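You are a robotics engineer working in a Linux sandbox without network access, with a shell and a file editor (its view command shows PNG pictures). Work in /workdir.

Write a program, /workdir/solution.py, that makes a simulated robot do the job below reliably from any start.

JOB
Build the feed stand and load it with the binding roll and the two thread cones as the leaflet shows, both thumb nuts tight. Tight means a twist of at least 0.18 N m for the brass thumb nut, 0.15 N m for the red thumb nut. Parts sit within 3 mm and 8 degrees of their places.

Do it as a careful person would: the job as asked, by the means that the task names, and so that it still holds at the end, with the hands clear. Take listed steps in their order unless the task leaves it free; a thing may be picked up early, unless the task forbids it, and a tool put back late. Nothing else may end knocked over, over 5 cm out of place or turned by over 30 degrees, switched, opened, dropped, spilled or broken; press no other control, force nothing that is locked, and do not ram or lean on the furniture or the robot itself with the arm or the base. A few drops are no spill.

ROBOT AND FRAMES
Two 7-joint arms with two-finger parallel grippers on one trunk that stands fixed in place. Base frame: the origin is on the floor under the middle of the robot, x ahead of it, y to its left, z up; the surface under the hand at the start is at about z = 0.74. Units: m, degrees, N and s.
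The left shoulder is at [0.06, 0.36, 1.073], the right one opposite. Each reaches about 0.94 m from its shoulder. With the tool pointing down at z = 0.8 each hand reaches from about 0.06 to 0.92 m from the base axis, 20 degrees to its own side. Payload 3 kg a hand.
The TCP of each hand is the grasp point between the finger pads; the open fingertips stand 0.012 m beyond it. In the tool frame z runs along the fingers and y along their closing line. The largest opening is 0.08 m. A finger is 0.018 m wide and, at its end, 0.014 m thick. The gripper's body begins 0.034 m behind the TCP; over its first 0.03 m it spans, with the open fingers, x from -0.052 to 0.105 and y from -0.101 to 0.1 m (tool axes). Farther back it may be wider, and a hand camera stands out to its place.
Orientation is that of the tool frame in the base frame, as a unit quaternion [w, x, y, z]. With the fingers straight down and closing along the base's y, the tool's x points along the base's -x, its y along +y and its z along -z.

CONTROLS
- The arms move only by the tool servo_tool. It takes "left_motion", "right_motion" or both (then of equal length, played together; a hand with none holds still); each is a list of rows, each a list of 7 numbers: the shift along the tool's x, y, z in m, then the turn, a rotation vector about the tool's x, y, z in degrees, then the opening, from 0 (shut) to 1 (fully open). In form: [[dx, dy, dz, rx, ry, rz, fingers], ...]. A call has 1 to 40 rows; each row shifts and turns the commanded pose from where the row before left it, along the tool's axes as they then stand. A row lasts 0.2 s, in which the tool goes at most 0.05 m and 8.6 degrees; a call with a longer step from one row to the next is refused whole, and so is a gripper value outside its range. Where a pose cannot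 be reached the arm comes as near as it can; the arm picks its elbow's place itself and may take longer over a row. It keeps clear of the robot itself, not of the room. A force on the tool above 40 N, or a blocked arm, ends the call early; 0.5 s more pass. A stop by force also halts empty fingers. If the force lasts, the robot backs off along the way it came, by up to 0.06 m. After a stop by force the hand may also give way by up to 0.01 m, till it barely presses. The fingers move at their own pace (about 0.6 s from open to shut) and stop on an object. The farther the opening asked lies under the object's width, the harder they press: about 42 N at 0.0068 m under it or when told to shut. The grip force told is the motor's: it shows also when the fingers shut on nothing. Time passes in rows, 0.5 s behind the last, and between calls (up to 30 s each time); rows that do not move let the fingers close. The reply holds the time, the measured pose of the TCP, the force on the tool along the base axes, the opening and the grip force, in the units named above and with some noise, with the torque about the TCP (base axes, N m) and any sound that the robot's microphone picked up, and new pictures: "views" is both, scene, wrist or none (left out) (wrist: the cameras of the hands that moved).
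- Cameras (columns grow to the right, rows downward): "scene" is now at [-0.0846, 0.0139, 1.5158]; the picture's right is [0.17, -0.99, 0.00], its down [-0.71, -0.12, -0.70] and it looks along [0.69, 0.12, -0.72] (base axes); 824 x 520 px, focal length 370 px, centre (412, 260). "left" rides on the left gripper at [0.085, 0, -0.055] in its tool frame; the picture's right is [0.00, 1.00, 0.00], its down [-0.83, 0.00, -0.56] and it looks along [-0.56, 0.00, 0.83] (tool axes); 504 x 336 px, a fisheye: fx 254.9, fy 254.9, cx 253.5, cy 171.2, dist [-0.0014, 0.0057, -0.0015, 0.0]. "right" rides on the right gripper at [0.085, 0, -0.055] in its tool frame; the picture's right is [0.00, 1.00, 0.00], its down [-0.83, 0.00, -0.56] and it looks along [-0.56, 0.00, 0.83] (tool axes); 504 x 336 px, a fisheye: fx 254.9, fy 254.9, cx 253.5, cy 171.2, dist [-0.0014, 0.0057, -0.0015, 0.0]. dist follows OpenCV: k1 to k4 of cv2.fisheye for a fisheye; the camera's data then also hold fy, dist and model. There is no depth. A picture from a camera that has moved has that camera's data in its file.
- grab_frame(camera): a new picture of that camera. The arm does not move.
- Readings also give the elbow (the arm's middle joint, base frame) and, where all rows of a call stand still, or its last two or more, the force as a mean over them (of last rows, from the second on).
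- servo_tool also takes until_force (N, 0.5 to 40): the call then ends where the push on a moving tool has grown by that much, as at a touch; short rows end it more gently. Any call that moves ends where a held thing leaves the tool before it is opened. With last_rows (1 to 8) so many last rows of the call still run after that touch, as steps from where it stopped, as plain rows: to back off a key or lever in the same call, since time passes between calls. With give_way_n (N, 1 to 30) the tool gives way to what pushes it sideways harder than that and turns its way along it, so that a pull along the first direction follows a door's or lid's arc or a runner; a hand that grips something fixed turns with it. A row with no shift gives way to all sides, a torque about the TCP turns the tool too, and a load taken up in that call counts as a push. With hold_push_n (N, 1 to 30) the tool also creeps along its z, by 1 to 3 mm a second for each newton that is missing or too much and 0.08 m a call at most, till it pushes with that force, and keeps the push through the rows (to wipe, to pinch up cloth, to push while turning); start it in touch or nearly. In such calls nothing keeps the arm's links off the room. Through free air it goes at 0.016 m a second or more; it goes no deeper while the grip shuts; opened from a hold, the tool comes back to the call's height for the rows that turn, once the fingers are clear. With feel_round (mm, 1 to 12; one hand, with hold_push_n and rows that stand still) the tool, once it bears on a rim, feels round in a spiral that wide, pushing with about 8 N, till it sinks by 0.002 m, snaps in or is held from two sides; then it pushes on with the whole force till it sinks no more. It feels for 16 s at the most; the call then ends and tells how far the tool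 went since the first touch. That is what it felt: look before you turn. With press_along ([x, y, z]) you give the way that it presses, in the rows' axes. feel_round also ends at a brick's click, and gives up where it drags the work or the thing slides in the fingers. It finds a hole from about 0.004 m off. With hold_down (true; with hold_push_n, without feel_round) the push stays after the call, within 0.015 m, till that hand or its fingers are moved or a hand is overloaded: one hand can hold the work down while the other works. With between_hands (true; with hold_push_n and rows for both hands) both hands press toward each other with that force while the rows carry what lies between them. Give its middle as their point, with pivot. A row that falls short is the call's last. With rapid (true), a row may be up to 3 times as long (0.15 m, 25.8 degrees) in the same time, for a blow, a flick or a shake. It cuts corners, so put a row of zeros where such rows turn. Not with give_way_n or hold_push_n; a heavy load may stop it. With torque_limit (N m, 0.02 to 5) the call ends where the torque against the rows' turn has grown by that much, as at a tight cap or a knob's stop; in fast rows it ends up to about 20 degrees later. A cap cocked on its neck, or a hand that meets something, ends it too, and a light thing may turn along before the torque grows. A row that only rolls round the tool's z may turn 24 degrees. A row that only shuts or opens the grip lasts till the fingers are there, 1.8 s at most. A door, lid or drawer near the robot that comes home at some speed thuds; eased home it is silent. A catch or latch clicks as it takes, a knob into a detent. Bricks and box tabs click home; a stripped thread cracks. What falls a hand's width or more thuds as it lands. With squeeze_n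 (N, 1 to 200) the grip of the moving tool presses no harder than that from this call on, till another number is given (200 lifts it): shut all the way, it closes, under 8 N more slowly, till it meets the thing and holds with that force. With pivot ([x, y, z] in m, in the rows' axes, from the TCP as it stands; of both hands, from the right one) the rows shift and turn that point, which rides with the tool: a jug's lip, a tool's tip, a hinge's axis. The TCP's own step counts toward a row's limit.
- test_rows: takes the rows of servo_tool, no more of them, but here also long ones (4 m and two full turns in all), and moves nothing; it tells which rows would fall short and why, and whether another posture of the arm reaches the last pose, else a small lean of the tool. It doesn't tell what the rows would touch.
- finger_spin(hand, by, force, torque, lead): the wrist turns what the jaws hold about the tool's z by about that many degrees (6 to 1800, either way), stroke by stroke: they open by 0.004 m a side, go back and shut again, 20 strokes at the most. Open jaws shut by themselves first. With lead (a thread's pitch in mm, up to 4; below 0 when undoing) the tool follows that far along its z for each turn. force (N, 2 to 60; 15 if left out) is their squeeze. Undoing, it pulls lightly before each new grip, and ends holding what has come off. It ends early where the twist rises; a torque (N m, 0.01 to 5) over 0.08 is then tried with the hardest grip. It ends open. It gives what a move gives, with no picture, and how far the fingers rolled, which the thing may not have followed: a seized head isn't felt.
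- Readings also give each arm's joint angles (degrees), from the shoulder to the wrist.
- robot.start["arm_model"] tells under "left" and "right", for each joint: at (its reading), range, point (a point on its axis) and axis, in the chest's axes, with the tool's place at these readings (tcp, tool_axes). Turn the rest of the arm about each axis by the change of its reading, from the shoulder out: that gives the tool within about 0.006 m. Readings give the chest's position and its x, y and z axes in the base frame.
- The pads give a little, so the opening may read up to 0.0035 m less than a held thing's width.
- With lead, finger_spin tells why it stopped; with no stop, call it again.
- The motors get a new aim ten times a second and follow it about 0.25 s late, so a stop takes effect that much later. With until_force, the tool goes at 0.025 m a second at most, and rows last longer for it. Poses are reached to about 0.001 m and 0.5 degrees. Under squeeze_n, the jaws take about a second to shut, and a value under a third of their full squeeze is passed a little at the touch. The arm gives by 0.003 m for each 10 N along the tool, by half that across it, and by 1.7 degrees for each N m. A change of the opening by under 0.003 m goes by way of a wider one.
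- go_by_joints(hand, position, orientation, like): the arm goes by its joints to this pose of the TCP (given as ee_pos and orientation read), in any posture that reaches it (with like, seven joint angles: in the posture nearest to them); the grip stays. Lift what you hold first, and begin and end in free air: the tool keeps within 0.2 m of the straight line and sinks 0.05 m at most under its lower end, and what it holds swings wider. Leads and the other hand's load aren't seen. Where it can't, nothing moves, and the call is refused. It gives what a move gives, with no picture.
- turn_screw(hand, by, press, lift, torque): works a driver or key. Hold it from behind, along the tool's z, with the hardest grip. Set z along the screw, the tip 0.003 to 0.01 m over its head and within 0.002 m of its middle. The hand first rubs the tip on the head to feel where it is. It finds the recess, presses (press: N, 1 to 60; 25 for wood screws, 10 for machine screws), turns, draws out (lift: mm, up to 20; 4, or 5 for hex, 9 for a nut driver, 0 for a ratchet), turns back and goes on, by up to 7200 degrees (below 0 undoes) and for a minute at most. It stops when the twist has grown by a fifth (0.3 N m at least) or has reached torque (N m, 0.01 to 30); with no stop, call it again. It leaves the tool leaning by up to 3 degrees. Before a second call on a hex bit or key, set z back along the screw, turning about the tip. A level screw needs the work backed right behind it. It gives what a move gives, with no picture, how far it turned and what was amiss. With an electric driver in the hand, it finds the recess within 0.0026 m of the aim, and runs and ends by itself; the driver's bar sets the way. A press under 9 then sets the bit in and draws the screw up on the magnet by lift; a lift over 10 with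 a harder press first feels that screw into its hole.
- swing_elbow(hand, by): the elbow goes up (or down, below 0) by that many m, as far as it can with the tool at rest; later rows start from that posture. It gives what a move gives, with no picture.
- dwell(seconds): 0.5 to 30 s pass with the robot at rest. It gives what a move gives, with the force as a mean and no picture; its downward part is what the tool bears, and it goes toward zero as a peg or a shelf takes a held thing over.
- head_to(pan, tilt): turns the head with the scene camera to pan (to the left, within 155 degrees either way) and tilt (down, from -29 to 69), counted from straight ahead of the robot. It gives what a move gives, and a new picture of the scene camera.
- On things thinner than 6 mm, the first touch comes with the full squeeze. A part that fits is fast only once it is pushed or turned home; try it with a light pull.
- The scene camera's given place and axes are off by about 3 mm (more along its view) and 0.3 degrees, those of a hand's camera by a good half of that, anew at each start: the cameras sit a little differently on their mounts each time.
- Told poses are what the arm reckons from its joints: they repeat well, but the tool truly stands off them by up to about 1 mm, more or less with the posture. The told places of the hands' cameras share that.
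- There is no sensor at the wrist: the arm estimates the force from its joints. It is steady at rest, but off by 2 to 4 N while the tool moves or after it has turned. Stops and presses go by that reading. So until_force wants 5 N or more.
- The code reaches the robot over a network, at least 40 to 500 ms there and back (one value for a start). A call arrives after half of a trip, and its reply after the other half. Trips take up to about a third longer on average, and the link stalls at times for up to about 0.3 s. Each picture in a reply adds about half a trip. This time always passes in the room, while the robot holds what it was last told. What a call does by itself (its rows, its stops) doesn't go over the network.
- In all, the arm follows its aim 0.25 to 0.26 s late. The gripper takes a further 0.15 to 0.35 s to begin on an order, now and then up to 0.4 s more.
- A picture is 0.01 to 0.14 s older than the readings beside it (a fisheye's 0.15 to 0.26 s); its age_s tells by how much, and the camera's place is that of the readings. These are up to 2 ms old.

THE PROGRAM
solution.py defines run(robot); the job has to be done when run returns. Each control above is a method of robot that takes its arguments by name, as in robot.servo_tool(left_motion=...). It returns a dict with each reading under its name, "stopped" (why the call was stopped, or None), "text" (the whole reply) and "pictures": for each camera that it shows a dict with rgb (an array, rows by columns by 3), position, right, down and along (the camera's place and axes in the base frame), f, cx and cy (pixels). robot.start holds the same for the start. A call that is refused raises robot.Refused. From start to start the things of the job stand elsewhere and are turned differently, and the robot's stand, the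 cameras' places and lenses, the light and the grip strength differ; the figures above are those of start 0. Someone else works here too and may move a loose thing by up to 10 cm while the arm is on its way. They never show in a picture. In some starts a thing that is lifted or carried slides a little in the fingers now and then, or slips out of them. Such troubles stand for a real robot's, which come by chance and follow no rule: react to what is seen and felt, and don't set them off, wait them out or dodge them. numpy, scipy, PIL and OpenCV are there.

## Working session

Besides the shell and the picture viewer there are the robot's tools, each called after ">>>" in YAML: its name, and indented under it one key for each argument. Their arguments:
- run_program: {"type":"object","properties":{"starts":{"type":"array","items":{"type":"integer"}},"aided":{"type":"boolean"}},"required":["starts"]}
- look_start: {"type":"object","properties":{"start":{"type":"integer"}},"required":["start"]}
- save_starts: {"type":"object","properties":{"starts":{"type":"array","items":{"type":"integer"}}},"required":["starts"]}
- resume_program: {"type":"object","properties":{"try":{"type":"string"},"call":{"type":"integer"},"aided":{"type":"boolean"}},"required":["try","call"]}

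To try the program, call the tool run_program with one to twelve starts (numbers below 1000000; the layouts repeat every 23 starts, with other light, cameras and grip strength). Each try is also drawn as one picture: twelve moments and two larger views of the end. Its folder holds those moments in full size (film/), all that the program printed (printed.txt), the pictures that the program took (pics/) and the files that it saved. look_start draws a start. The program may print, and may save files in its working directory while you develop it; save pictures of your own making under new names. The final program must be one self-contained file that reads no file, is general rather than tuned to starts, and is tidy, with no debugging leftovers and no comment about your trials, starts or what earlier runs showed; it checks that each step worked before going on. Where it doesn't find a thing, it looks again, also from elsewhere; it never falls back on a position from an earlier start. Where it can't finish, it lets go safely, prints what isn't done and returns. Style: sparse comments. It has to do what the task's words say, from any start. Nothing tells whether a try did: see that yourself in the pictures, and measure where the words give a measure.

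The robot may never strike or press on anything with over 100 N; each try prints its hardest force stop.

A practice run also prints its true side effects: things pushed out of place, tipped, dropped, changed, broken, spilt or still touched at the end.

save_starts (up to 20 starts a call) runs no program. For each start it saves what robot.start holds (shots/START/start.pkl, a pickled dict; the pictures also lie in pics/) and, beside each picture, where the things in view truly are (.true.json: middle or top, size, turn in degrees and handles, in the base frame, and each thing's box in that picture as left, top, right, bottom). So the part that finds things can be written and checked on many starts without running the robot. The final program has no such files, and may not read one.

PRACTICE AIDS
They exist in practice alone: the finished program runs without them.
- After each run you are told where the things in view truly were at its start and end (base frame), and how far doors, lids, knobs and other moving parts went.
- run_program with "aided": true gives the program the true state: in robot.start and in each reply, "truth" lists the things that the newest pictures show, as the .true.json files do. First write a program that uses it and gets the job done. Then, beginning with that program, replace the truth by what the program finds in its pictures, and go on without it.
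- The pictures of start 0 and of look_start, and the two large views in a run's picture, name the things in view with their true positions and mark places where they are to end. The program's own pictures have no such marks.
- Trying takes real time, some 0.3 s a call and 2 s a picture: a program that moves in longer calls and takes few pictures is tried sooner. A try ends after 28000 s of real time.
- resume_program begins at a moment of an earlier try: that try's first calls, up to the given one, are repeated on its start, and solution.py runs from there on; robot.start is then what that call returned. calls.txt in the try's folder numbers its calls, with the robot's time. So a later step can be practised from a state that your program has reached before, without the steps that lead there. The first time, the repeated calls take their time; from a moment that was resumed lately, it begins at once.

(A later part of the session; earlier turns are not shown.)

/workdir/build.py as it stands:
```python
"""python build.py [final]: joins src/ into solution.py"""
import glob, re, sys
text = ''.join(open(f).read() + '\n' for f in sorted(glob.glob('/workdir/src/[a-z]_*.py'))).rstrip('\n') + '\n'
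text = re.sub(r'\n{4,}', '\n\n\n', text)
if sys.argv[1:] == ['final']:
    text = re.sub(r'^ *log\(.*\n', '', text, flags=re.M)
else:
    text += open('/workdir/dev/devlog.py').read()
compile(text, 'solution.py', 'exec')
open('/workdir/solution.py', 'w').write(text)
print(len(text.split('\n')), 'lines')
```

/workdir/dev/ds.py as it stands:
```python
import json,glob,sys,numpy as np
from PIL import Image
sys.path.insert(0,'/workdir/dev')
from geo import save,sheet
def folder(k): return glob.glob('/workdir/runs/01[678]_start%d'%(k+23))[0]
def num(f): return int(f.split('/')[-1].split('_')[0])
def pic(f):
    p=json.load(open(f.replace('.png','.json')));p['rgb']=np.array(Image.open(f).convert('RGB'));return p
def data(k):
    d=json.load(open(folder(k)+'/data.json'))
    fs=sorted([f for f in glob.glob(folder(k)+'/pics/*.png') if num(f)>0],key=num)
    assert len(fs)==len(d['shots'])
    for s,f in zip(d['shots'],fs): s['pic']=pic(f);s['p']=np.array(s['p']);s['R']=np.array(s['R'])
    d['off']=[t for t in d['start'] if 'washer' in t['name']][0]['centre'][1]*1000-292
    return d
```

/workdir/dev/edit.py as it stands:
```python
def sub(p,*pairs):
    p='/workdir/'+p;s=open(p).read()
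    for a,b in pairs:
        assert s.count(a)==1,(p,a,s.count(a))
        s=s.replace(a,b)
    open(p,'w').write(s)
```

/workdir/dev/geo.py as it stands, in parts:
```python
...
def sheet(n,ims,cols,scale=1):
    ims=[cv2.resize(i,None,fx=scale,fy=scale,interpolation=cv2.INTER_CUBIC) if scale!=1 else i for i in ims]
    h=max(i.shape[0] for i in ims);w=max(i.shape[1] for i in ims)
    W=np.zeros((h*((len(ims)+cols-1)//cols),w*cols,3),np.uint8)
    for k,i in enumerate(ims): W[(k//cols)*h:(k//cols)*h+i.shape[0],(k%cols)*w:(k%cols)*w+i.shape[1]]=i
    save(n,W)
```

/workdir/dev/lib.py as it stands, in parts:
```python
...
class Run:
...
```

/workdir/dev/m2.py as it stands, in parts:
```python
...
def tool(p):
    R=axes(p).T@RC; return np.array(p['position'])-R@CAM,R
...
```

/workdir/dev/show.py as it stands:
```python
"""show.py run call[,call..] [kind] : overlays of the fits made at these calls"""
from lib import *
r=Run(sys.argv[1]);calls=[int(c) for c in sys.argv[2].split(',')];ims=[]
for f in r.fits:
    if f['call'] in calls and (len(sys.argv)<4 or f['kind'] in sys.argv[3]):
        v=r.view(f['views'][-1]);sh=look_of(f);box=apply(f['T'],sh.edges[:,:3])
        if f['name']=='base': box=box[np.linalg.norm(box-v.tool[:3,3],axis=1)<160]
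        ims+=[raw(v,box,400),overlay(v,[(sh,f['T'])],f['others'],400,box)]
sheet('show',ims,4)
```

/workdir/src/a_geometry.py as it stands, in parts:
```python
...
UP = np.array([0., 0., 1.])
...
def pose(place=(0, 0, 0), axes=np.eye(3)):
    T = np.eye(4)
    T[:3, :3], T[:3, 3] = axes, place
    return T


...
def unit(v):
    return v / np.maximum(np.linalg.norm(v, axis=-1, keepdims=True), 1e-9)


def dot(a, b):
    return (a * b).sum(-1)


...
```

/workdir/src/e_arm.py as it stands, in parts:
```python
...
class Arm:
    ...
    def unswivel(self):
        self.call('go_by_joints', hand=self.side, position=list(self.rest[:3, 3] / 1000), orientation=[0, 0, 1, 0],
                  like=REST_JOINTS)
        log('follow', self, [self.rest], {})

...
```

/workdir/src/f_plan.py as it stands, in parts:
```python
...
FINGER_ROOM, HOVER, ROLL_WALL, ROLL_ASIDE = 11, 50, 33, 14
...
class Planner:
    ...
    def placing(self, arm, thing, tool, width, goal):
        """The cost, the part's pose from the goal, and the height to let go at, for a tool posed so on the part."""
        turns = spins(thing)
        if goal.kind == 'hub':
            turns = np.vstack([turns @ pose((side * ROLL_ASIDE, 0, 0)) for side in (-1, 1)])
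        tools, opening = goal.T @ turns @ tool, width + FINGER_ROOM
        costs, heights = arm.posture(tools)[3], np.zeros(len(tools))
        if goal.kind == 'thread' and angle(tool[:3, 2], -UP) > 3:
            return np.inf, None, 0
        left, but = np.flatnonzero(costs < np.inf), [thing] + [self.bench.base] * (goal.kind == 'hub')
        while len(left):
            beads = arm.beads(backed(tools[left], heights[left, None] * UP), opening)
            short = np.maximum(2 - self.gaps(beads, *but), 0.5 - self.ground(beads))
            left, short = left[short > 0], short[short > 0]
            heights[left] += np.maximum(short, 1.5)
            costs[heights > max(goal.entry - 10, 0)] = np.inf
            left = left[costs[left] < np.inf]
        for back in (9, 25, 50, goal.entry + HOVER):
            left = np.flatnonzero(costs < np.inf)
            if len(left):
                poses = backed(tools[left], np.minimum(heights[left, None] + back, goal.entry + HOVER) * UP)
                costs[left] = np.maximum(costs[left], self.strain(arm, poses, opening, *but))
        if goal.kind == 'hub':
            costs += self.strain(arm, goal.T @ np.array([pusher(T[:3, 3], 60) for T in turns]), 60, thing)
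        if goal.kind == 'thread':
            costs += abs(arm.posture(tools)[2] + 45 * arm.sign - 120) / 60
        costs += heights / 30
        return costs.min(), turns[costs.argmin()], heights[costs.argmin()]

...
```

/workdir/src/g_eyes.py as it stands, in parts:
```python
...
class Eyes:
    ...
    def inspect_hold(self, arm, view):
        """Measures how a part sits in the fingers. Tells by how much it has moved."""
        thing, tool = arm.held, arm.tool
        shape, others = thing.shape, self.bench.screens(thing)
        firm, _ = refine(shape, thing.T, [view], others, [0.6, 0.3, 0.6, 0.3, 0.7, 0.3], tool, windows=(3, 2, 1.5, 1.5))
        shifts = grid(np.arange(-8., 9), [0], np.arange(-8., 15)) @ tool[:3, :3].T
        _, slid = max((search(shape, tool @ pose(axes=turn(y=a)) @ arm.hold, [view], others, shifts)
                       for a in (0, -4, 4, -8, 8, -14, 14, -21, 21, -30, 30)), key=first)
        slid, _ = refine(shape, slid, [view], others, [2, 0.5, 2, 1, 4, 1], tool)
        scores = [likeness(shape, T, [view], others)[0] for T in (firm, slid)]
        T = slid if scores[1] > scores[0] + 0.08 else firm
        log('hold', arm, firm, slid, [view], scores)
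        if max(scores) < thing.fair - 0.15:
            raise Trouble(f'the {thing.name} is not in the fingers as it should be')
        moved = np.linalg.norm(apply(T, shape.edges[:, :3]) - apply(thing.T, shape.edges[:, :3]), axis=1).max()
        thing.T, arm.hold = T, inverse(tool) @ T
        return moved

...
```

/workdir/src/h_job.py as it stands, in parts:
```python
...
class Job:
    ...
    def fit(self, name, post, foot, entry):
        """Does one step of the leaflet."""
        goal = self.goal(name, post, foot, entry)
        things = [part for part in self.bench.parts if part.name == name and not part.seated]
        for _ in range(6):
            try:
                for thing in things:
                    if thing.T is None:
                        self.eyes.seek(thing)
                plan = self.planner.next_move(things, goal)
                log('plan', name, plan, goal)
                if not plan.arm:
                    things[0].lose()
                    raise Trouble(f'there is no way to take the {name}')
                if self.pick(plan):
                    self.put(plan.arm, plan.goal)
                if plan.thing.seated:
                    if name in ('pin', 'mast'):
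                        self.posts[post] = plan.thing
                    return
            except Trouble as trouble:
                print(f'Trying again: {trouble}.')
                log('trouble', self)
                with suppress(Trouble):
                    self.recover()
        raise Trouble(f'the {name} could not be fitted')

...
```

```bash
cd /workdir && grep -v " found " runs/021_start5/log.txt | cut -c1-170 | head -120; grep -v " found " runs/021_start6/log.txt | cut -c1-170| head -50
```

```text
   5    10 base [698.1, 61.0, 751.0] [-0.0, -0.0, 0.0] 0.74
  16    50 calibrated left [695.1, 60.0, 750.9] [-0.01, 0.02, 0.11] mount [-0.4, -1.1, -1.7] [0.23, -0.02, -0.05] 0.8
  27    91 calibrated right [695.3, 60.0, 751.5] [-0.09, 0.06, -0.03] mount [-0.5, 0.5, 3.5] [-0.0, 0.05, 0.15] 0.76
  27    91 PLAN roller roller left cost 0.9 pitch 0 from [593.0, 295.0, 760.0] 
  28   109   inspect roller [0.5, -0.2, -0.7] [0.0, -0.0, -0.0] score 0.81 share 0.60 TRUE-est [-0.2, 0.4, 1.7] tilt 0
  29   112   inspect roller [-0.1, 0.4, 0.6] [-0.1, -0.1, -0.0] score 0.81 share 0.60 TRUE-est [-0.1, -0.1, 1.1] tilt 0
  32   118   grip w 16.0 (16.0) F [-1.3, -1.2, 1.6] 16.0
  34   125   hold firm [-0.4, 0.1, -0.2] [-0.0, 0.1, 0.0] slid [-1.5, 0.0, 0.2] [-0.0, -3.3, -0.0] [0.64, 0.69] TRUE-est [0.2, 0.2, 0.6] tilt 0
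  34   125   host base [-0.0, 0.1, -0.5] [0.1, -0.0, 0.2] share 0.77 at [695.3, 60.2, 751.0] t0.1
  36   127   AIM roller true miss [0.2, 0.1] tool [0.13, 0.18] believed [0.01, -0.24] tilt 0
  37   130   entry left 0.7 F [1.5, 0.7, 0.5] z 812.9 
  39   134   down left 0.8 F [-0.3, -2.8, 1.8] z 783.0 
  42   139   onpost roller [-0.2, 0.0, -0.9] t0.1 score 0.82 share 0.61 TRUE-est [0.1, 0.0, 1.8] tilt 0
  42   139 PLAN washer washer left cost 1.2 pitch 0 from [720.0, 292.0, 760.0] 
  43   143   inspect washer [0.3, 0.0, -0.1] [-0.0, -0.1, 0.0] score 1.06 share 0.86 TRUE-est [-0.0, 0.1, 1.3] tilt 0
  44   147   inspect washer [-0.0, 0.2, 0.3] [0.1, -0.1, 0.0] score 1.09 share 0.83 TRUE-est [-0.0, -0.1, 1.0] tilt 0
  47   153   grip w 49.2 (50.0) F [-1.4, -1.2, -1.0] 15.4
  49   158   hold firm [-0.2, 0.1, -0.2] [-0.1, -0.3, -0.0] slid [-0.3, 0.3, -0.3] [-0.6, -0.5, -0.0] [0.92, 0.92] TRUE-est [-0.0, 0.3, 1.1] tilt 1
  49   158   host base [0.3, -0.2, -0.3] [-0.0, -0.0, 0.3] share 0.82 at [695.6, 59.9, 750.7] t0.1
  51   160   AIM washer true miss [0.1, 0.0] tool [-0.09, -0.05] believed [0.29, 0.25] tilt 0
  52   163   entry left 0.5 F [-1.4, 2.1, 1.9] z 838.7 
  54   166   down left 0.4 F [-0.7, -1.5, -0.2] z 806.4 
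  57   172   onpost washer [0.4, 0.4, 0.2] t0.3 score 1.01 share 0.71 TRUE-est [-0.1, -0.3, 1.1] tilt 0
  57   172 PLAN white flange white flange left cost 0.8 pitch 0 from [803.0, 483.0, 751.0] 
  58   176   inspect white flange [0.3, 0.4, -0.7] [0.5, -0.3, 0.0] score 0.79 share 0.58 TRUE-est [0.4, -0.4, 1.0] tilt 0
  59   179   inspect white flange [0.2, -0.3, 0.5] [-0.0, 0.3, 0.0] score 0.74 share 0.55 TRUE-est [0.2, -0.1, 0.5] tilt 0
  62   185   grip w 37.6 (38.0) F [-3.7, -2.5, 3.3] 26.3
  64   192   hold firm [-0.3, 0.1, -0.1] [0.0, -0.3, 0.0] slid [-0.4, 0.1, -0.0] [0.1, -0.3, 0.0] [0.36, 0.35] TRUE-est [-0.4, 0.5, 0.4] tilt 0
  64   192   host base [-0.4, 0.5, 0.1] [0.0, 0.0, -0.4] share 0.81 at [695.2, 60.4, 750.8] t0.1
  66   194   AIM white flange true miss [0.1, 0.0] tool [0.06, 0.08] believed [-0.07, -0.35] tilt 0
  67   198   entry left 0.5 F [1.0, -1.2, 0.9] z 848.7 
  69   202   down left 0.7 F [2.8, -2.9, 0.5] z 807.0 
  72   207   onpost white flange [-0.2, -0.7, -0.2] t0.1 score 0.66 share 0.47 TRUE-est [0.3, 0.3, 0.9] tilt 0
  72   207 PLAN roll roll left cost 1.0 pitch 0 from [875.0, 341.0, 751.0] 
  73   213   inspect roll [0.2, 0.1, 0.5] [0.1, -0.5, -0.0] score 0.84 share 0.87 TRUE-est [-0.0, -0.1, 0.0] tilt 0
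  74   217   inspect roll [0.0, 0.0, -0.0] [0.1, -0.0, -0.0] score 0.85 share 0.84 TRUE-est [-0.0, -0.2, 0.1] tilt 0
  77   222   grip w 29.2 (30.0) F [1.1, -1.9, 2.7] 25.7
  79   228   hold firm [0.3, 0.3, -0.2] [-0.4, 0.2, -0.0] slid [0.3, 0.4, -0.2] [-0.6, 0.2, -0.0] [0.82, 0.83] TRUE-est [0.7, -0.0, 0.0] tilt 1
  79   228   host base [-0.1, -0.0, 0.1] [0.0, 0.0, -0.0] share 0.81 at [695.0, 60.4, 750.9] t0.1
  81   229   AIM roll true miss [9.1, 11.0] tool [-2.38, 14.08] believed [9.27, 10.61] tilt 1
  82   233   entry left 0.9 F [-0.4, 0.0, 2.6] z 856.9 
  84   236   down left 45.2 F [0.5, -0.5, -1.6] z 850.6 stop
  85   238   hold firm [-0.0, 0.1, -0.0] [-0.2, -0.0, 0.0] slid [-0.1, 0.1, 0.0] [-0.3, -0.0, 0.0] [0.84, 0.84] TRUE-est [0.4, -0.3, 0.8] tilt 0
  85   238   host base [0.3, -0.4, -0.2] [0.0, -0.0, 0.0] share 0.78 at [695.3, 60.1, 750.7] t0.1
  87   240   AIM roll true miss [8.1, 12.0] tool [-3.47, 14.06] believed [7.6, 12.17] tilt 0
  88   243   entry left 0.3 F [-1.1, -1.5, 1.1] z 856.2 
  90   247   down left 45.1 F [0.3, 0.8, -0.5] z 850.4 stop
  91   249   hold firm [-0.1, 0.0, 0.0] [-0.0, -0.0, 0.0] slid [-0.1, 0.0, 0.0] [-0.1, -0.0, 0.0] [0.85, 0.85] TRUE-est [0.2, -0.4, 0.1] tilt 0
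  91   249   host base [-0.2, -0.2, -0.1] [-0.0, -0.0, 0.1] share 0.82 at [695.2, 59.9, 750.6] t0.0
  93   250   AIM roll true miss [5.1, 13.0] tool [-2.77, 13.69] believed [5.26, 12.9] tilt 0
  94   254   entry left 0.9 F [0.2, 0.5, -0.8] z 856.3 
  96   257   down left 45.1 F [-0.3, -0.9, -0.1] z 850.3 stop
  97   259   hold firm [0.1, 0.0, 0.0] [-0.0, 0.1, -0.0] slid [0.1, 0.0, 0.0] [-0.0, 0.1, -0.0] [0.86, 0.86] TRUE-est [-0.2, 0.3, 0.7] tilt 1
  97   259   host base [0.1, -0.0, -0.1] [-0.0, -0.0, -0.0] share 0.77 at [695.3, 59.9, 750.5] t0.1
  99   261   AIM roll true miss [2.1, 15.0] tool [-2.19, 14.99] believed [2.09, 14.87] tilt 0
 100   264   entry left 0.9 F [-1.1, 0.4, 0.6] z 856.5 
 102   268   down left 45.2 F [1.0, -0.8, 0.7] z 850.3 stop
 103   270   hold firm [0.0, -0.0, 0.0] [0.0, 0.0, -0.0] slid [0.1, -0.0, 0.0] [0.0, 0.0, -0.0] [0.86, 0.86] TRUE-est [0.2, -0.4, 1.1] tilt 0
 103   270   host base [-0.1, 0.1, 0.4] [0.0, -0.0, 0.0] share 0.84 at [695.3, 60.0, 751.0] t0.0
 105   272   AIM roll true miss [12.1, 7.0] tool [-2.4, 13.77] believed [11.99, 6.93] tilt 0
 106   275   entry left 1.3 F [-1.5, 0.2, 1.5] z 857.8 
 108   279   down left 44.8 F [0.1, 0.6, 1.1] z 850.4 stop
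 108   279 TROUBLE the roll would not go to its place
 110   284   hold firm [-0.1, -0.0, -0.0] [0.0, -0.1, 0.0] slid [-0.1, -0.0, 0.0] [0.0, -0.2, 0.0] [0.81, 0.81] TRUE-est [-0.2, -0.6, 0.3] tilt 0
 112   288   touch left 2.6 F [-1.1, 0.4, -1.0] z 776.1 stop
 115   293   inspect roll [0.3, -0.6, 0.3] [0.1, 0.1, -0.0] score 0.82 share 0.85 TRUE-est [0.3, 0.5, 0.3] tilt 0
 115   293 PLAN roll roll left cost 0.3 pitch 0 from [815.0, 440.0, 751.0] 
 116   298   inspect roll [-0.2, 0.2, -0.1] [0.0, -0.1, -0.0] score 0.86 share 0.88 TRUE-est [0.5, 0.3, 0.4] tilt 0
 117   302   inspect roll [0.0, -0.1, 0.2] [-0.0, -0.0, -0.0] score 0.88 share 0.87 TRUE-est [0.5, 0.4, 0.2] tilt 0
 120   307   grip w 28.8 (30.0) F [-1.9, 0.8, -2.1] 26.0
 122   314   hold firm [-0.2, -0.1, -0.4] [-0.1, -0.3, 0.0] slid [-0.1, -0.2, -0.5] [-0.1, -0.3, -0.0] [0.79, 0.79] TRUE-est [-0.5, -0.4, 0.3] tilt 0
 122   314   host base [-0.7, 0.3, -0.4] [0.0, 0.0, -0.1] share 0.60 at [694.6, 60.3, 750.5] t0.0
 124   316   AIM roll true miss [-0.9, 14.0] tool [8.34, -11.28] believed [-0.16, 14.13] tilt 0
 125   319   entry left 0.6 F [-0.5, 2.8, 1.9] z 856.3 
 127   324   down left 1.7 F [-0.8, -0.5, 1.9] z 807.4 
 134   339   push left 1.0 F [-0.7, 0.3, -1.1] z 798.4 
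 135   341   onpost roll [0.9, -0.7, 0.8] t0.3 score 0.90 share 0.93 TRUE-est [-0.4, -0.5, 0.2] tilt 0
 135   341 PLAN yellow flange yellow flange left cost 0.8 pitch 0 from [600.0, 445.0, 751.0] 
 136   348   inspect yellow flange [0.5, 0.6, -0.7] [0.4, 0.2, -0.0] score 0.84 share 0.83 TRUE-est [0.4, -0.4, 1.0] tilt 0
 137   352   inspect yellow flange [0.3, -0.4, 0.6] [-0.1, 0.1, -0.0] score 0.86 share 0.74 TRUE-est [0.1, -0.0, 0.4] tilt 0
 140   357   grip w 28.0 (30.0) F [-0.1, 0.1, -3.1] 26.3
 142   363   hold firm [-0.4, 0.2, -0.0] [-0.2, -0.2, -0.0] slid [-0.4, 0.2, -0.0] [-0.3, -0.2, -0.0] [0.79, 0.8] TRUE-est [-0.1, -0.8, 0.9] tilt 0
 142   363   host base [0.7, -0.3, -0.1] [-0.0, 0.0, -0.0] share 0.85 at [695.3, 60.0, 750.4] t0.0
 144   364   AIM yellow flange true miss [1.1, -0.0] tool [-1.03, -0.38] believed [0.81, 0.53] tilt 0
 145   368   entry left 0.8 F [-0.8, 0.7, -0.6] z 848.8 
 147   372   down left 1.4 F [-2.7, 0.0, 4.1] z 811.5 
 150   377   onpost yellow flange [-0.1, 0.9, 0.1] t0.3 score 0.83 share 0.66 TRUE-est [-0.2, -0.9, 1.0] tilt 0
 150   377 PLAN spring spring left cost 0.7 pitch 0 from [653.0, 322.0, 760.0] 
 152   383   inspect spring [0.0, 0.7, -0.3] [-0.0, 0.0, -0.0] score 0.83 share 0.59 TRUE-est [0.4, -0.5, 1.2] tilt 0
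 153   387   inspect spring [0.1, -0.3, -0.4] [0.0, 0.0, 0.0] score 0.85 share 0.63 TRUE-est [0.3, -0.3, 1.6] tilt 0
 156   393   grip w 15.6 (16.0) F [1.5, -2.1, 2.3] 10.8
 158   398   hold firm [-0.2, 0.1, -0.1] [-0.0, -0.1, -0.0] slid [4.8, -0.1, -3.4] [0.1, 30.3, -0.0] [0.7, 0.86] TRUE-est [-0.3, -0.6, 1.4] tilt 0
 158   398   host base [-0.1, 0.1, 0.1] [-0.0, -0.0, 0.0] share 0.80 at [695.3, 60.0, 750.6] t0.0
 159   401   hold firm [0.2, 0.0, 0.1] [0.0, -0.1, -0.0] slid [-7.3, -0.0, 4.8] [0.1, 7.4, -0.0] [0.81, 0.86] TRUE-est [-0.0, 0.4, -0.5] tilt 30
 159   401   host base [0.5, 0.5, 0.3] [0.0, 0.0, -0.0] share 0.75 at [695.8, 60.6, 750.8] t0.0
 161   403   AIM spring true miss [2.1, 2.0] tool [-2.4, -0.82] believed [0.75, 0.67] tilt 30
 162   405   entry left 9.2 F [-0.8, 1.1, 0.8] z 853.6 stop
 163   407   hold firm [0.1, 0.0, -0.1] [0.0, -0.0, -0.0] slid [1.1, 0.1, -0.8] [0.0, 0.3, -0.0] [0.86, 0.87] TRUE-est [0.6, 0.9, 0.0] tilt 30
 163   407   host base [0.1, -0.3, 0.1] [-0.0, -0.0, 0.0] share 0.81 at [695.9, 60.3, 750.9] t0.0
 165   409   AIM spring true miss [1.1, 2.0] tool [-1.98, 0.04] believed [-0.02, 0.71] tilt 30
 166   411   entry left 9.2 F [0.6, -0.4, -0.9] z 853.5 stop
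 168   413   AIM spring true miss [1.1, 3.0] tool [-2.71, 0.54] believed [0.12, 1.66] tilt 30
 169   415   entry left 9.3 F [-0.8, -1.0, 1.5] z 853.6 stop
 171   416   AIM spring true miss [0.1, 2.0] tool [-1.55, 0.91] believed [-1.62, 0.51] tilt 29
 172   419   entry left 9.1 F [0.7, 0.1, 1.0] z 853.4 stop
 174   420   AIM spring true miss [1.1, 0.0] tool [-0.47, -0.95] believed [-0.19, -0.45] tilt 30
 175   423   entry left 8.5 F [-0.6, -0.7, 1.4] z 852.8 stop
 176   424   hold firm [-0.0, 0.0, 0.0] [-0.0, 0.0, 0.0] slid [2.3, 0.0, -1.2] [-0.1, -0.6, 0.1] [0.8, 0.8] TRUE-est [0.5, 0.5, 0.4] tilt 29
 176   424   host base [-0.3, -0.1, 0.1] [0.0, -0.0, -0.0] share 0.73 at [695.5, 60.3, 751.0] t0.0
 178   426   AIM spring true miss [1.1, 1.0] tool [-1.23, -0.45] believed [-0.18, -0.26] tilt 29
 179   429   entry left 7.8 F [0.6, 0.6, -1.1] z 852.1 stop
 181   430   AIM spring true miss [1.1, 2.0] tool [-1.97, 0.05] believed [0.12, 1.04] tilt 24
 182   433   entry left 7.1 F [-0.6, -0.4, 0.5] z 851.5 stop
 184   434   AIM spring true miss [-0.9, 2.0] tool [-1.11, 1.78] believed [-1.58, 0.94] tilt 23
 185   437   entry left 7.2 F [0.8, -0.7, 1.2] z 851.6 stop
 187   438   AIM spring true miss [0.1, 0.0] tool [-0.04, -0.09] believed [-1.08, -0.86] tilt 23
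 188   441   entry left 6.3 F [-0.6, -0.2, 2.6] z 850.8 stop
 190   442   AIM spring true miss [2.1, 1.0] tool [-1.65, -1.32] believed [0.76, -0.65] tilt 23
 191   445   entry left 6.9 F [0.0, 0.2, 1.5] z 851.4 stop
 192   447   hold firm [0.0, -0.0, -0.0] [0.0, 0.0, -0.0] slid [-4.5, -0.0, 1.9] [-0.2, -12.6, 0.1] [0.61, 0.83] TRUE-est [0.4, 1.3, 1.4] tilt 23
   5     8 base [694.5, 10.3, 749.7] [0.0, 0.0, 0.2] 0.75
  16    46 calibrated left [695.1, 10.3, 749.6] [0.02, 0.02, 0.1] mount [0.7, 0.9, 1.0] [0.04, -0.11, 0.04] 0.8
  27    83 calibrated right [695.3, 9.8, 749.7] [-0.07, 0.03, 0.01] mount [-0.0, 0.6, 0.9] [-0.08, 0.06, 0.11] 0.82
  27    83 PLAN roller roller left cost 0.8 pitch 0 from [593.0, 245.0, 759.0] 
  28   100   inspect roller [0.2, -0.4, -0.6] [-0.0, -0.0, -0.0] score 0.82 share 0.65 TRUE-est [0.2, 0.3, 2.7] tilt 0
  29   104   inspect roller [-0.0, 0.5, 0.8] [-0.1, -0.1, 0.0] score 0.83 share 0.64 TRUE-est [0.2, -0.2, 1.9] tilt 0
  32   109   grip w 15.6 (16.0) F [0.8, 0.2, -0.3] 18.6
  34   115   hold firm [-0.2, 0.0, -0.1] [-0.0, -0.1, -0.0] slid [2.7, -0.1, 0.8] [-0.0, 27.1, 0.1] [0.51, 0.66] TRUE-est [-0.0, 0.2, 1.8] tilt 0
  34   115   host base [-0.2, 0.1, 0.2] [0.0, 0.0, -0.1] share 0.79 at [695.1, 10.0, 749.9] t0.1
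  35   121   hold firm [-0.0, -0.0, 0.1] [0.0, -0.1, 0.0] slid [3.6, -0.2, -1.9] [0.2, -0.7, -0.1] [0.64, 0.68] TRUE-est [-3.3, -4.2, 1.7] tilt 27
  35   121   host base [0.7, 1.3, 0.3] [-0.1, 0.0, 0.0] share 0.64 at [695.7, 11.1, 750.2] t0.1
  37   123   AIM roller true miss [-2.8, -2.9] tool [3.58, 0.31] believed [-0.16, 0.05] tilt 27
  38   125   entry left 6.0 F [0.6, -1.6, 0.6] z 818.6 stop
  39   127   hold firm [-0.1, -0.0, 0.0] [0.0, -0.1, -0.0] slid [3.3, -0.1, -1.8] [0.0, -0.5, -0.0] [0.65, 0.69] TRUE-est [-3.5, -4.7, 2.1] tilt 27
  39   127   host base [-0.1, 0.2, -0.1] [-0.0, 0.1, 0.0] share 0.68 at [695.6, 11.3, 750.0] t0.2
  41   129   AIM roller true miss [-2.8, -2.9] tool [3.58, 0.29] believed [0.32, 0.17] tilt 27
  42   132   entry left 6.5 F [-0.2, -0.2, -1.2] z 819.0 stop
  44   133   AIM roller true miss [-2.8, 0.1] tool [1.54, 2.21] believed [0.09, 2.57] tilt 27
  45   135   entry left 7.2 F [-1.3, -0.3, 1.0] z 819.8 stop
  47   136   AIM roller true miss [-4.8, -2.9] tool [4.74, 1.81] believed [-1.41, 0.47] tilt 27
  48   138   entry left 2.5 F [0.4, -2.3, 1.7] z 814.5 
  50   140   AIM roller true miss [-2.8, -1.9] tool [2.9, 0.92] believed [0.51, 0.79] tilt 27
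  51   142   entry left 6.6 F [-2.1, -0.5, 1.6] z 819.1 stop
  52   143   hold firm [-0.0, -0.0, 0.0] [0.0, -0.1, -0.0] slid [3.5, -0.1, -1.9] [0.0, -0.3, 0.0] [0.65, 0.66] TRUE-est [-3.5, -4.2, 2.5] tilt 27
  52   143   host base [0.3, 0.1, 0.0] [-0.0, 0.0, -0.0] share 0.66 at [695.8, 11.3, 750.0] t0.2
  54   145   AIM roller true miss [-2.8, -2.9] tool [3.6, 0.28] believed [0.05, 0.57] tilt 27
  55   147   entry left 6.6 F [-0.3, 1.0, 0.7] z 819.2 stop
  57   148   AIM roller true miss [-1.8, -0.9] tool [1.65, 0.8] believed [1.25, 1.93] tilt 27
  58   151   entry left 7.0 F [0.6, -0.6, 0.6] z 819.6 stop
  60   152   AIM roller true miss [-2.8, -0.9] tool [2.23, 1.56] believed [-0.14, 1.87] tilt 27
  61   154   entry left 6.9 F [-1.3, -2.2, 0.3] z 819.5 stop
  63   155   AIM roller true miss [-3.8, -2.9] tool [4.17, 1.04] believed [-1.14, -0.63] tilt 27
  64   158   entry left 1.6 F [0.5, -2.2, 2.4] z 813.7 
  66   161   down left 31.0 F [-0.7, -2.3, 0.2] z 812.6 stop
  67   162   hold firm [0.0, -0.0, 0.0] [0.0, -0.1, -0.0] slid [3.6, -0.1, -2.0] [0.0, -0.3, 0.0] [0.64, 0.7] TRUE-est [-4.1, -4.2, 2.3] tilt 26
  67   162   host base [-0.1, -0.0, 0.0] [-0.0, 0.0, -0.1] share 0.66 at [695.7, 11.3, 750.1] t0.3
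  69   164   AIM roller true miss [-2.8, -2.9] tool [3.61, 0.28] believed [-0.0, -0.15] tilt 26
  70   167   entry left 5.8 F [-2.9, -0.2, -0.4] z 818.3 stop
  70   167 TROUBLE the roller would not go to its place
  72   171   hold firm [-0.1, 0.0, -0.0] [-0.0, -0.1, -0.0] slid [1.9, -0.1, -0.8] [0.0, -2.8, 0.0] [0.63, 0.65] TRUE-est [-3.5, -4.9, 1.7] tilt 26
  74   174   touch left 5.5 F [0.1, 0.3, 0.3] z 773.8 stop
  75   176   hold firm [-0.0, 0.0, 0.1] [-0.0, -0.0, -0.0] slid [2.0, -0.1, -0.8] [0.0, -2.7, 0.0] [0.64, 0.65] TRUE-est [-3.5, -4.1, 2.3] tilt 26
  77   179   touch left 5.6 F [-0.2, -1.2, 2.5] z 773.9 stop
  78   181   hold firm [-0.1, 0.0, -0.0] [-0.0, -0.1, -0.0] slid [-1.7, -0.1, 1.1] [0.0, -2.4, 0.0] [0.65, 0.64] TRUE-est [-3.3, -4.1, 1.9] tilt 26
  80   183   touch left 5.5 F [0.2, 0.0, 2.4] z 773.8 stop
  82   186   touch left 5.2 F [0.6, 1.1, -0.1] z 773.5 stop
  84   189   touch left 5.5 F [-0.3, -0.2, 0.7] z 773.8 stop
  86   191   touch left 5.5 F [-0.7, 0.4, 0.5] z 773.8 stop
  87   193   hold firm [-0.0, 0.0, 0.0] [-0.0, -0.0, -0.0] slid [-1.4, 0.0, 1.0] [-0.0, -1.9, -0.0] [0.66, 0.64] TRUE-est [-3.8, -4.1, 1.6] tilt 26
  89   196   touch left 5.7 F [0.6, 0.5, 1.9] z 773.9 stop
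```

```bash
cd /workdir/dev && python - <<'E'
from lib import *
for n,lo,hi in (('021_start6',29,36),('021_start5',30,40),('021_start5',154,160)):
    r=Run(n)
    for m in r.rec['moves']:
        c,side,cmd,got,F,w,j,opt,el=m
        if lo<=c<=hi: print(c,side,got[:3,3].round(1),F,round(w,1),j,el,opt)
    print()
E
grep -n "" ../runs/021_start6/calls.txt | sed -n 28,36p; python show.py 021_start6 34,35,37 hold,aim; cp ../pics/show.png ../pics/a.png; python show.py 021_start5 153,158,159,64 hold,inspect; python -c "
from lib import *
sheet('show',[np.array(Image.open('/workdir/pics/%s.png'%n)) for n in ('a','show')],1,0.75)"
```

```text
29 left [593.  244.2 807.9] [-1.3 -0.4 -0.3] 27.6 [22.3, 26.2, -9.3, 127.5, 9.0, 26.9, 5.6] [0.2622, 0.2912, 1.3209] {}
30 left [592.9 245.8 799.6] [-0.5 -1.4  0.8] 27.6 [22.1, 27.3, -9.1, 127.3, 9.4, 26.0, 5.6] [0.2661, 0.29, 1.3158] {}
31 left [592.3 244.8 780. ] [ 0.2  0.3 -0.5] 27.6 [21.5, 30.1, -8.2, 126.7, 10.2, 23.9, 5.2] [0.2769, 0.287, 1.3059] {'until_force': 10}
32 left [592.3 244.8 780.1] [ 0.8  0.2 -0.3] 15.6 [21.5, 30.1, -8.2, 126.7, 10.2, 23.9, 5.2] [0.2769, 0.287, 1.3059] {'squeeze_n': 20}
33 left [592.7 244.7 825. ] [-2.7  0.6 -1.1] 15.6 [22.7, 23.8, -9.8, 128.0, 8.2, 28.8, 6.7] [0.252, 0.2949, 1.329] {}
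34 left [638.1  40.5 869.1] [0.4 2.7 0.3] 15.6 [21.8, 33.7, 7.9, 102.1, -6.1, 44.2, -67.5] [0.2822, 0.259, 1.2911] {}
35 left [634.1  34.3 866.8] [-0.1  1.3 -1.3] 15.6 [67.2, 40.6, -36.6, 104.3, -6.3, 40.3, 92.3] [0.205, 0.1431, 1.27] {}
36 left [634.3  35.2 823. ] [-0.3  0.3 -1.5] 15.6 [65.6, 45.5, -34.8, 103.3, -4.8, 37.0, 93.9] [0.216, 0.1312, 1.2458] {}

30 left [593.1 295.4 801.1] [1.5 1.1 1.3] 27.2 [12.9, 25.9, -5.4, 129.3, 4.8, 24.5, 4.0] [0.2691, 0.32, 1.3211] {}
31 left [593.7 294.4 780.1] [-1.  -1.4  1.6] 27.2 [12.1, 29.0, -4.5, 128.4, 5.6, 22.7, 3.2] [0.2819, 0.3192, 1.309] {'until_force': 10}
32 left [593.6 294.5 780.2] [-1.3 -1.2  1.6] 16.0 [12.1, 29.0, -4.5, 128.4, 5.6, 22.7, 3.2] [0.2819, 0.3192, 1.309] {'squeeze_n': 20}
33 left [593.2 294.5 825.5] [ 0.  -0.4 -1.7] 16.0 [12.8, 22.5, -5.4, 129.8, 4.4, 27.8, 4.1] [0.2538, 0.3239, 1.333] {}
34 left [638.7  89.7 869.5] [-3.  -2.7  3.9] 16.0 [12.2, 31.1, 13.7, 107.1, -10.0, 43.0, -68.6] [0.283, 0.292, 1.3022] {}
35 left [638.9  89.6 822.7] [-5.3 -3.4  2.1] 16.0 [13.0, 36.3, 12.6, 106.6, -11.6, 38.4, -67.6] [0.301, 0.2859, 1.28] {}
37 left [639.3  89.4 812.9] [1.5 0.7 0.5] 16.0 [13.1, 37.4, 12.4, 106.2, -11.9, 37.6, -67.4] [0.305, 0.2851, 1.2751] {'until_force': 7}
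38 left [638.9  89.9 787.9] [ 0.9 -2.4  2.5] 16.0 [13.7, 40.2, 11.5, 105.9, -13.0, 34.8, -66.7] [0.3139, 0.281, 1.2619] {'until_force': 9}
39 left [638.7  90.  783. ] [-0.3 -2.8  1.8] 16.0 [13.7, 40.9, 11.6, 105.4, -12.9, 35.0, -66.8] [0.317, 0.281, 1.259] {'until_force': 8}
40 left [639.   90.9 781.9] [-0.2 -0.4 -0.1] 26.8 [13.6, 41.1, 11.6, 105.4, -13.0, 34.8, -66.8] [0.3169, 0.281, 1.2581] {}

154 left [652.9 322.1 793.4] [-1.6  0.8  1. ] 27.2 [16.7, 34.2, -12.5, 116.5, 13.8, 30.5, -5.7] [0.2991, 0.3068, 1.289] {}
155 left [653.5 322.8 774.3] [ 1.4 -1.4 -0.8] 27.2 [16.0, 36.7, -11.7, 115.6, 14.4, 28.8, -6.2] [0.3081, 0.3061, 1.278] {'until_force': 10}
156 left [652.7 322.  774.3] [ 1.5 -2.1  2.3] 15.6 [16.0, 36.6, -11.7, 115.7, 14.4, 28.8, -6.1] [0.3081, 0.3061, 1.278] {'squeeze_n': 12}
157 left [652.7 322.4 818.5] [-0.2 -0.4 -1.6] 15.6 [18.8, 31.2, -14.9, 117.1, 14.0, 33.2, -5.8] [0.286, 0.3051, 1.3021] {}
158 left [696.2 159.4 901.4] [ 0.4 -1.  -2.1] 15.6 [30.4, 32.7, -14.7, 99.0, 10.3, 50.0, 21.3] [0.2759, 0.258, 1.2959] {}
159 left [694.2 159.2 899.1] [ 1.8  0.8 -4.7] 15.6 [60.2, 39.9, -42.0, 104.0, -6.8, 42.3, 91.3] [0.232, 0.171, 1.2761] {}
160 left [695.5 159.9 854.3] [ 2.8  0.7 -3.4] 15.6 [58.5, 44.7, -40.0, 103.7, -5.7, 38.0, 92.5] [0.245, 0.16, 1.2531] {}

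28:28 100.2 s servo_tool
29:29 103.5 s servo_tool
30:30 104.8 s servo_tool
31:31 106.5 s servo_tool
32:32 108.7 s servo_tool
33:33 110.4 s servo_tool
34:34 115.4 s servo_tool
35:35 121.2 s servo_tool
36:36 122.7 s servo_tool
```

View /workdir/pics/show.png

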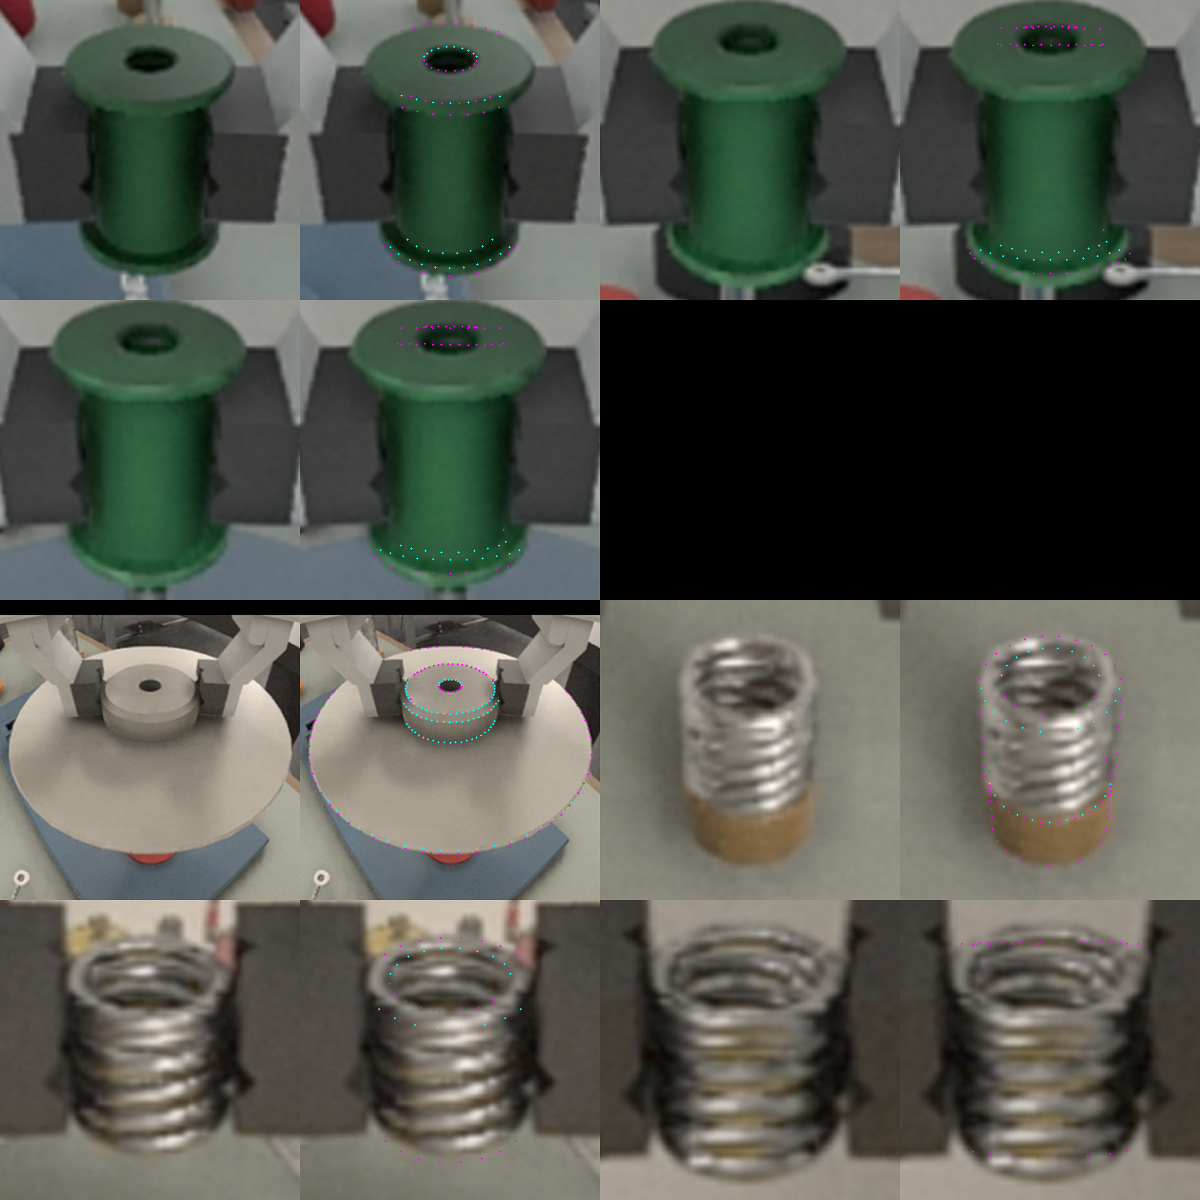

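```bash
cd /workdir
cd dev && python - <<'E'
from edit import sub
sub('src/g_eyes.py',("T = slid if scores[1] > scores[0] + 0.08 else firm","T = firm"),("if max(scores) < thing.fair - 0.15:","if max(scores) < 0.2:"))
sub('src/f_plan.py',("turns = np.vstack([turns @ pose((side * ROLL_ASIDE, 0, 0)) for side in (-1, 1)])",
"""toward = unit(tool[:3, 1] * dot(tool[:3, 1], tool[:3, 3]) * [1, 1, 0])
            turns = np.vstack([turns @ pose(3 * toward + side * ROLL_ASIDE * np.cross(UP, toward)) for side in (-1, 1)])"""))
sub('src/h_job.py',("for _ in range(6):","for _ in range(4):"))
E
cd .. && python build.py
```

```text
1630 lines
```

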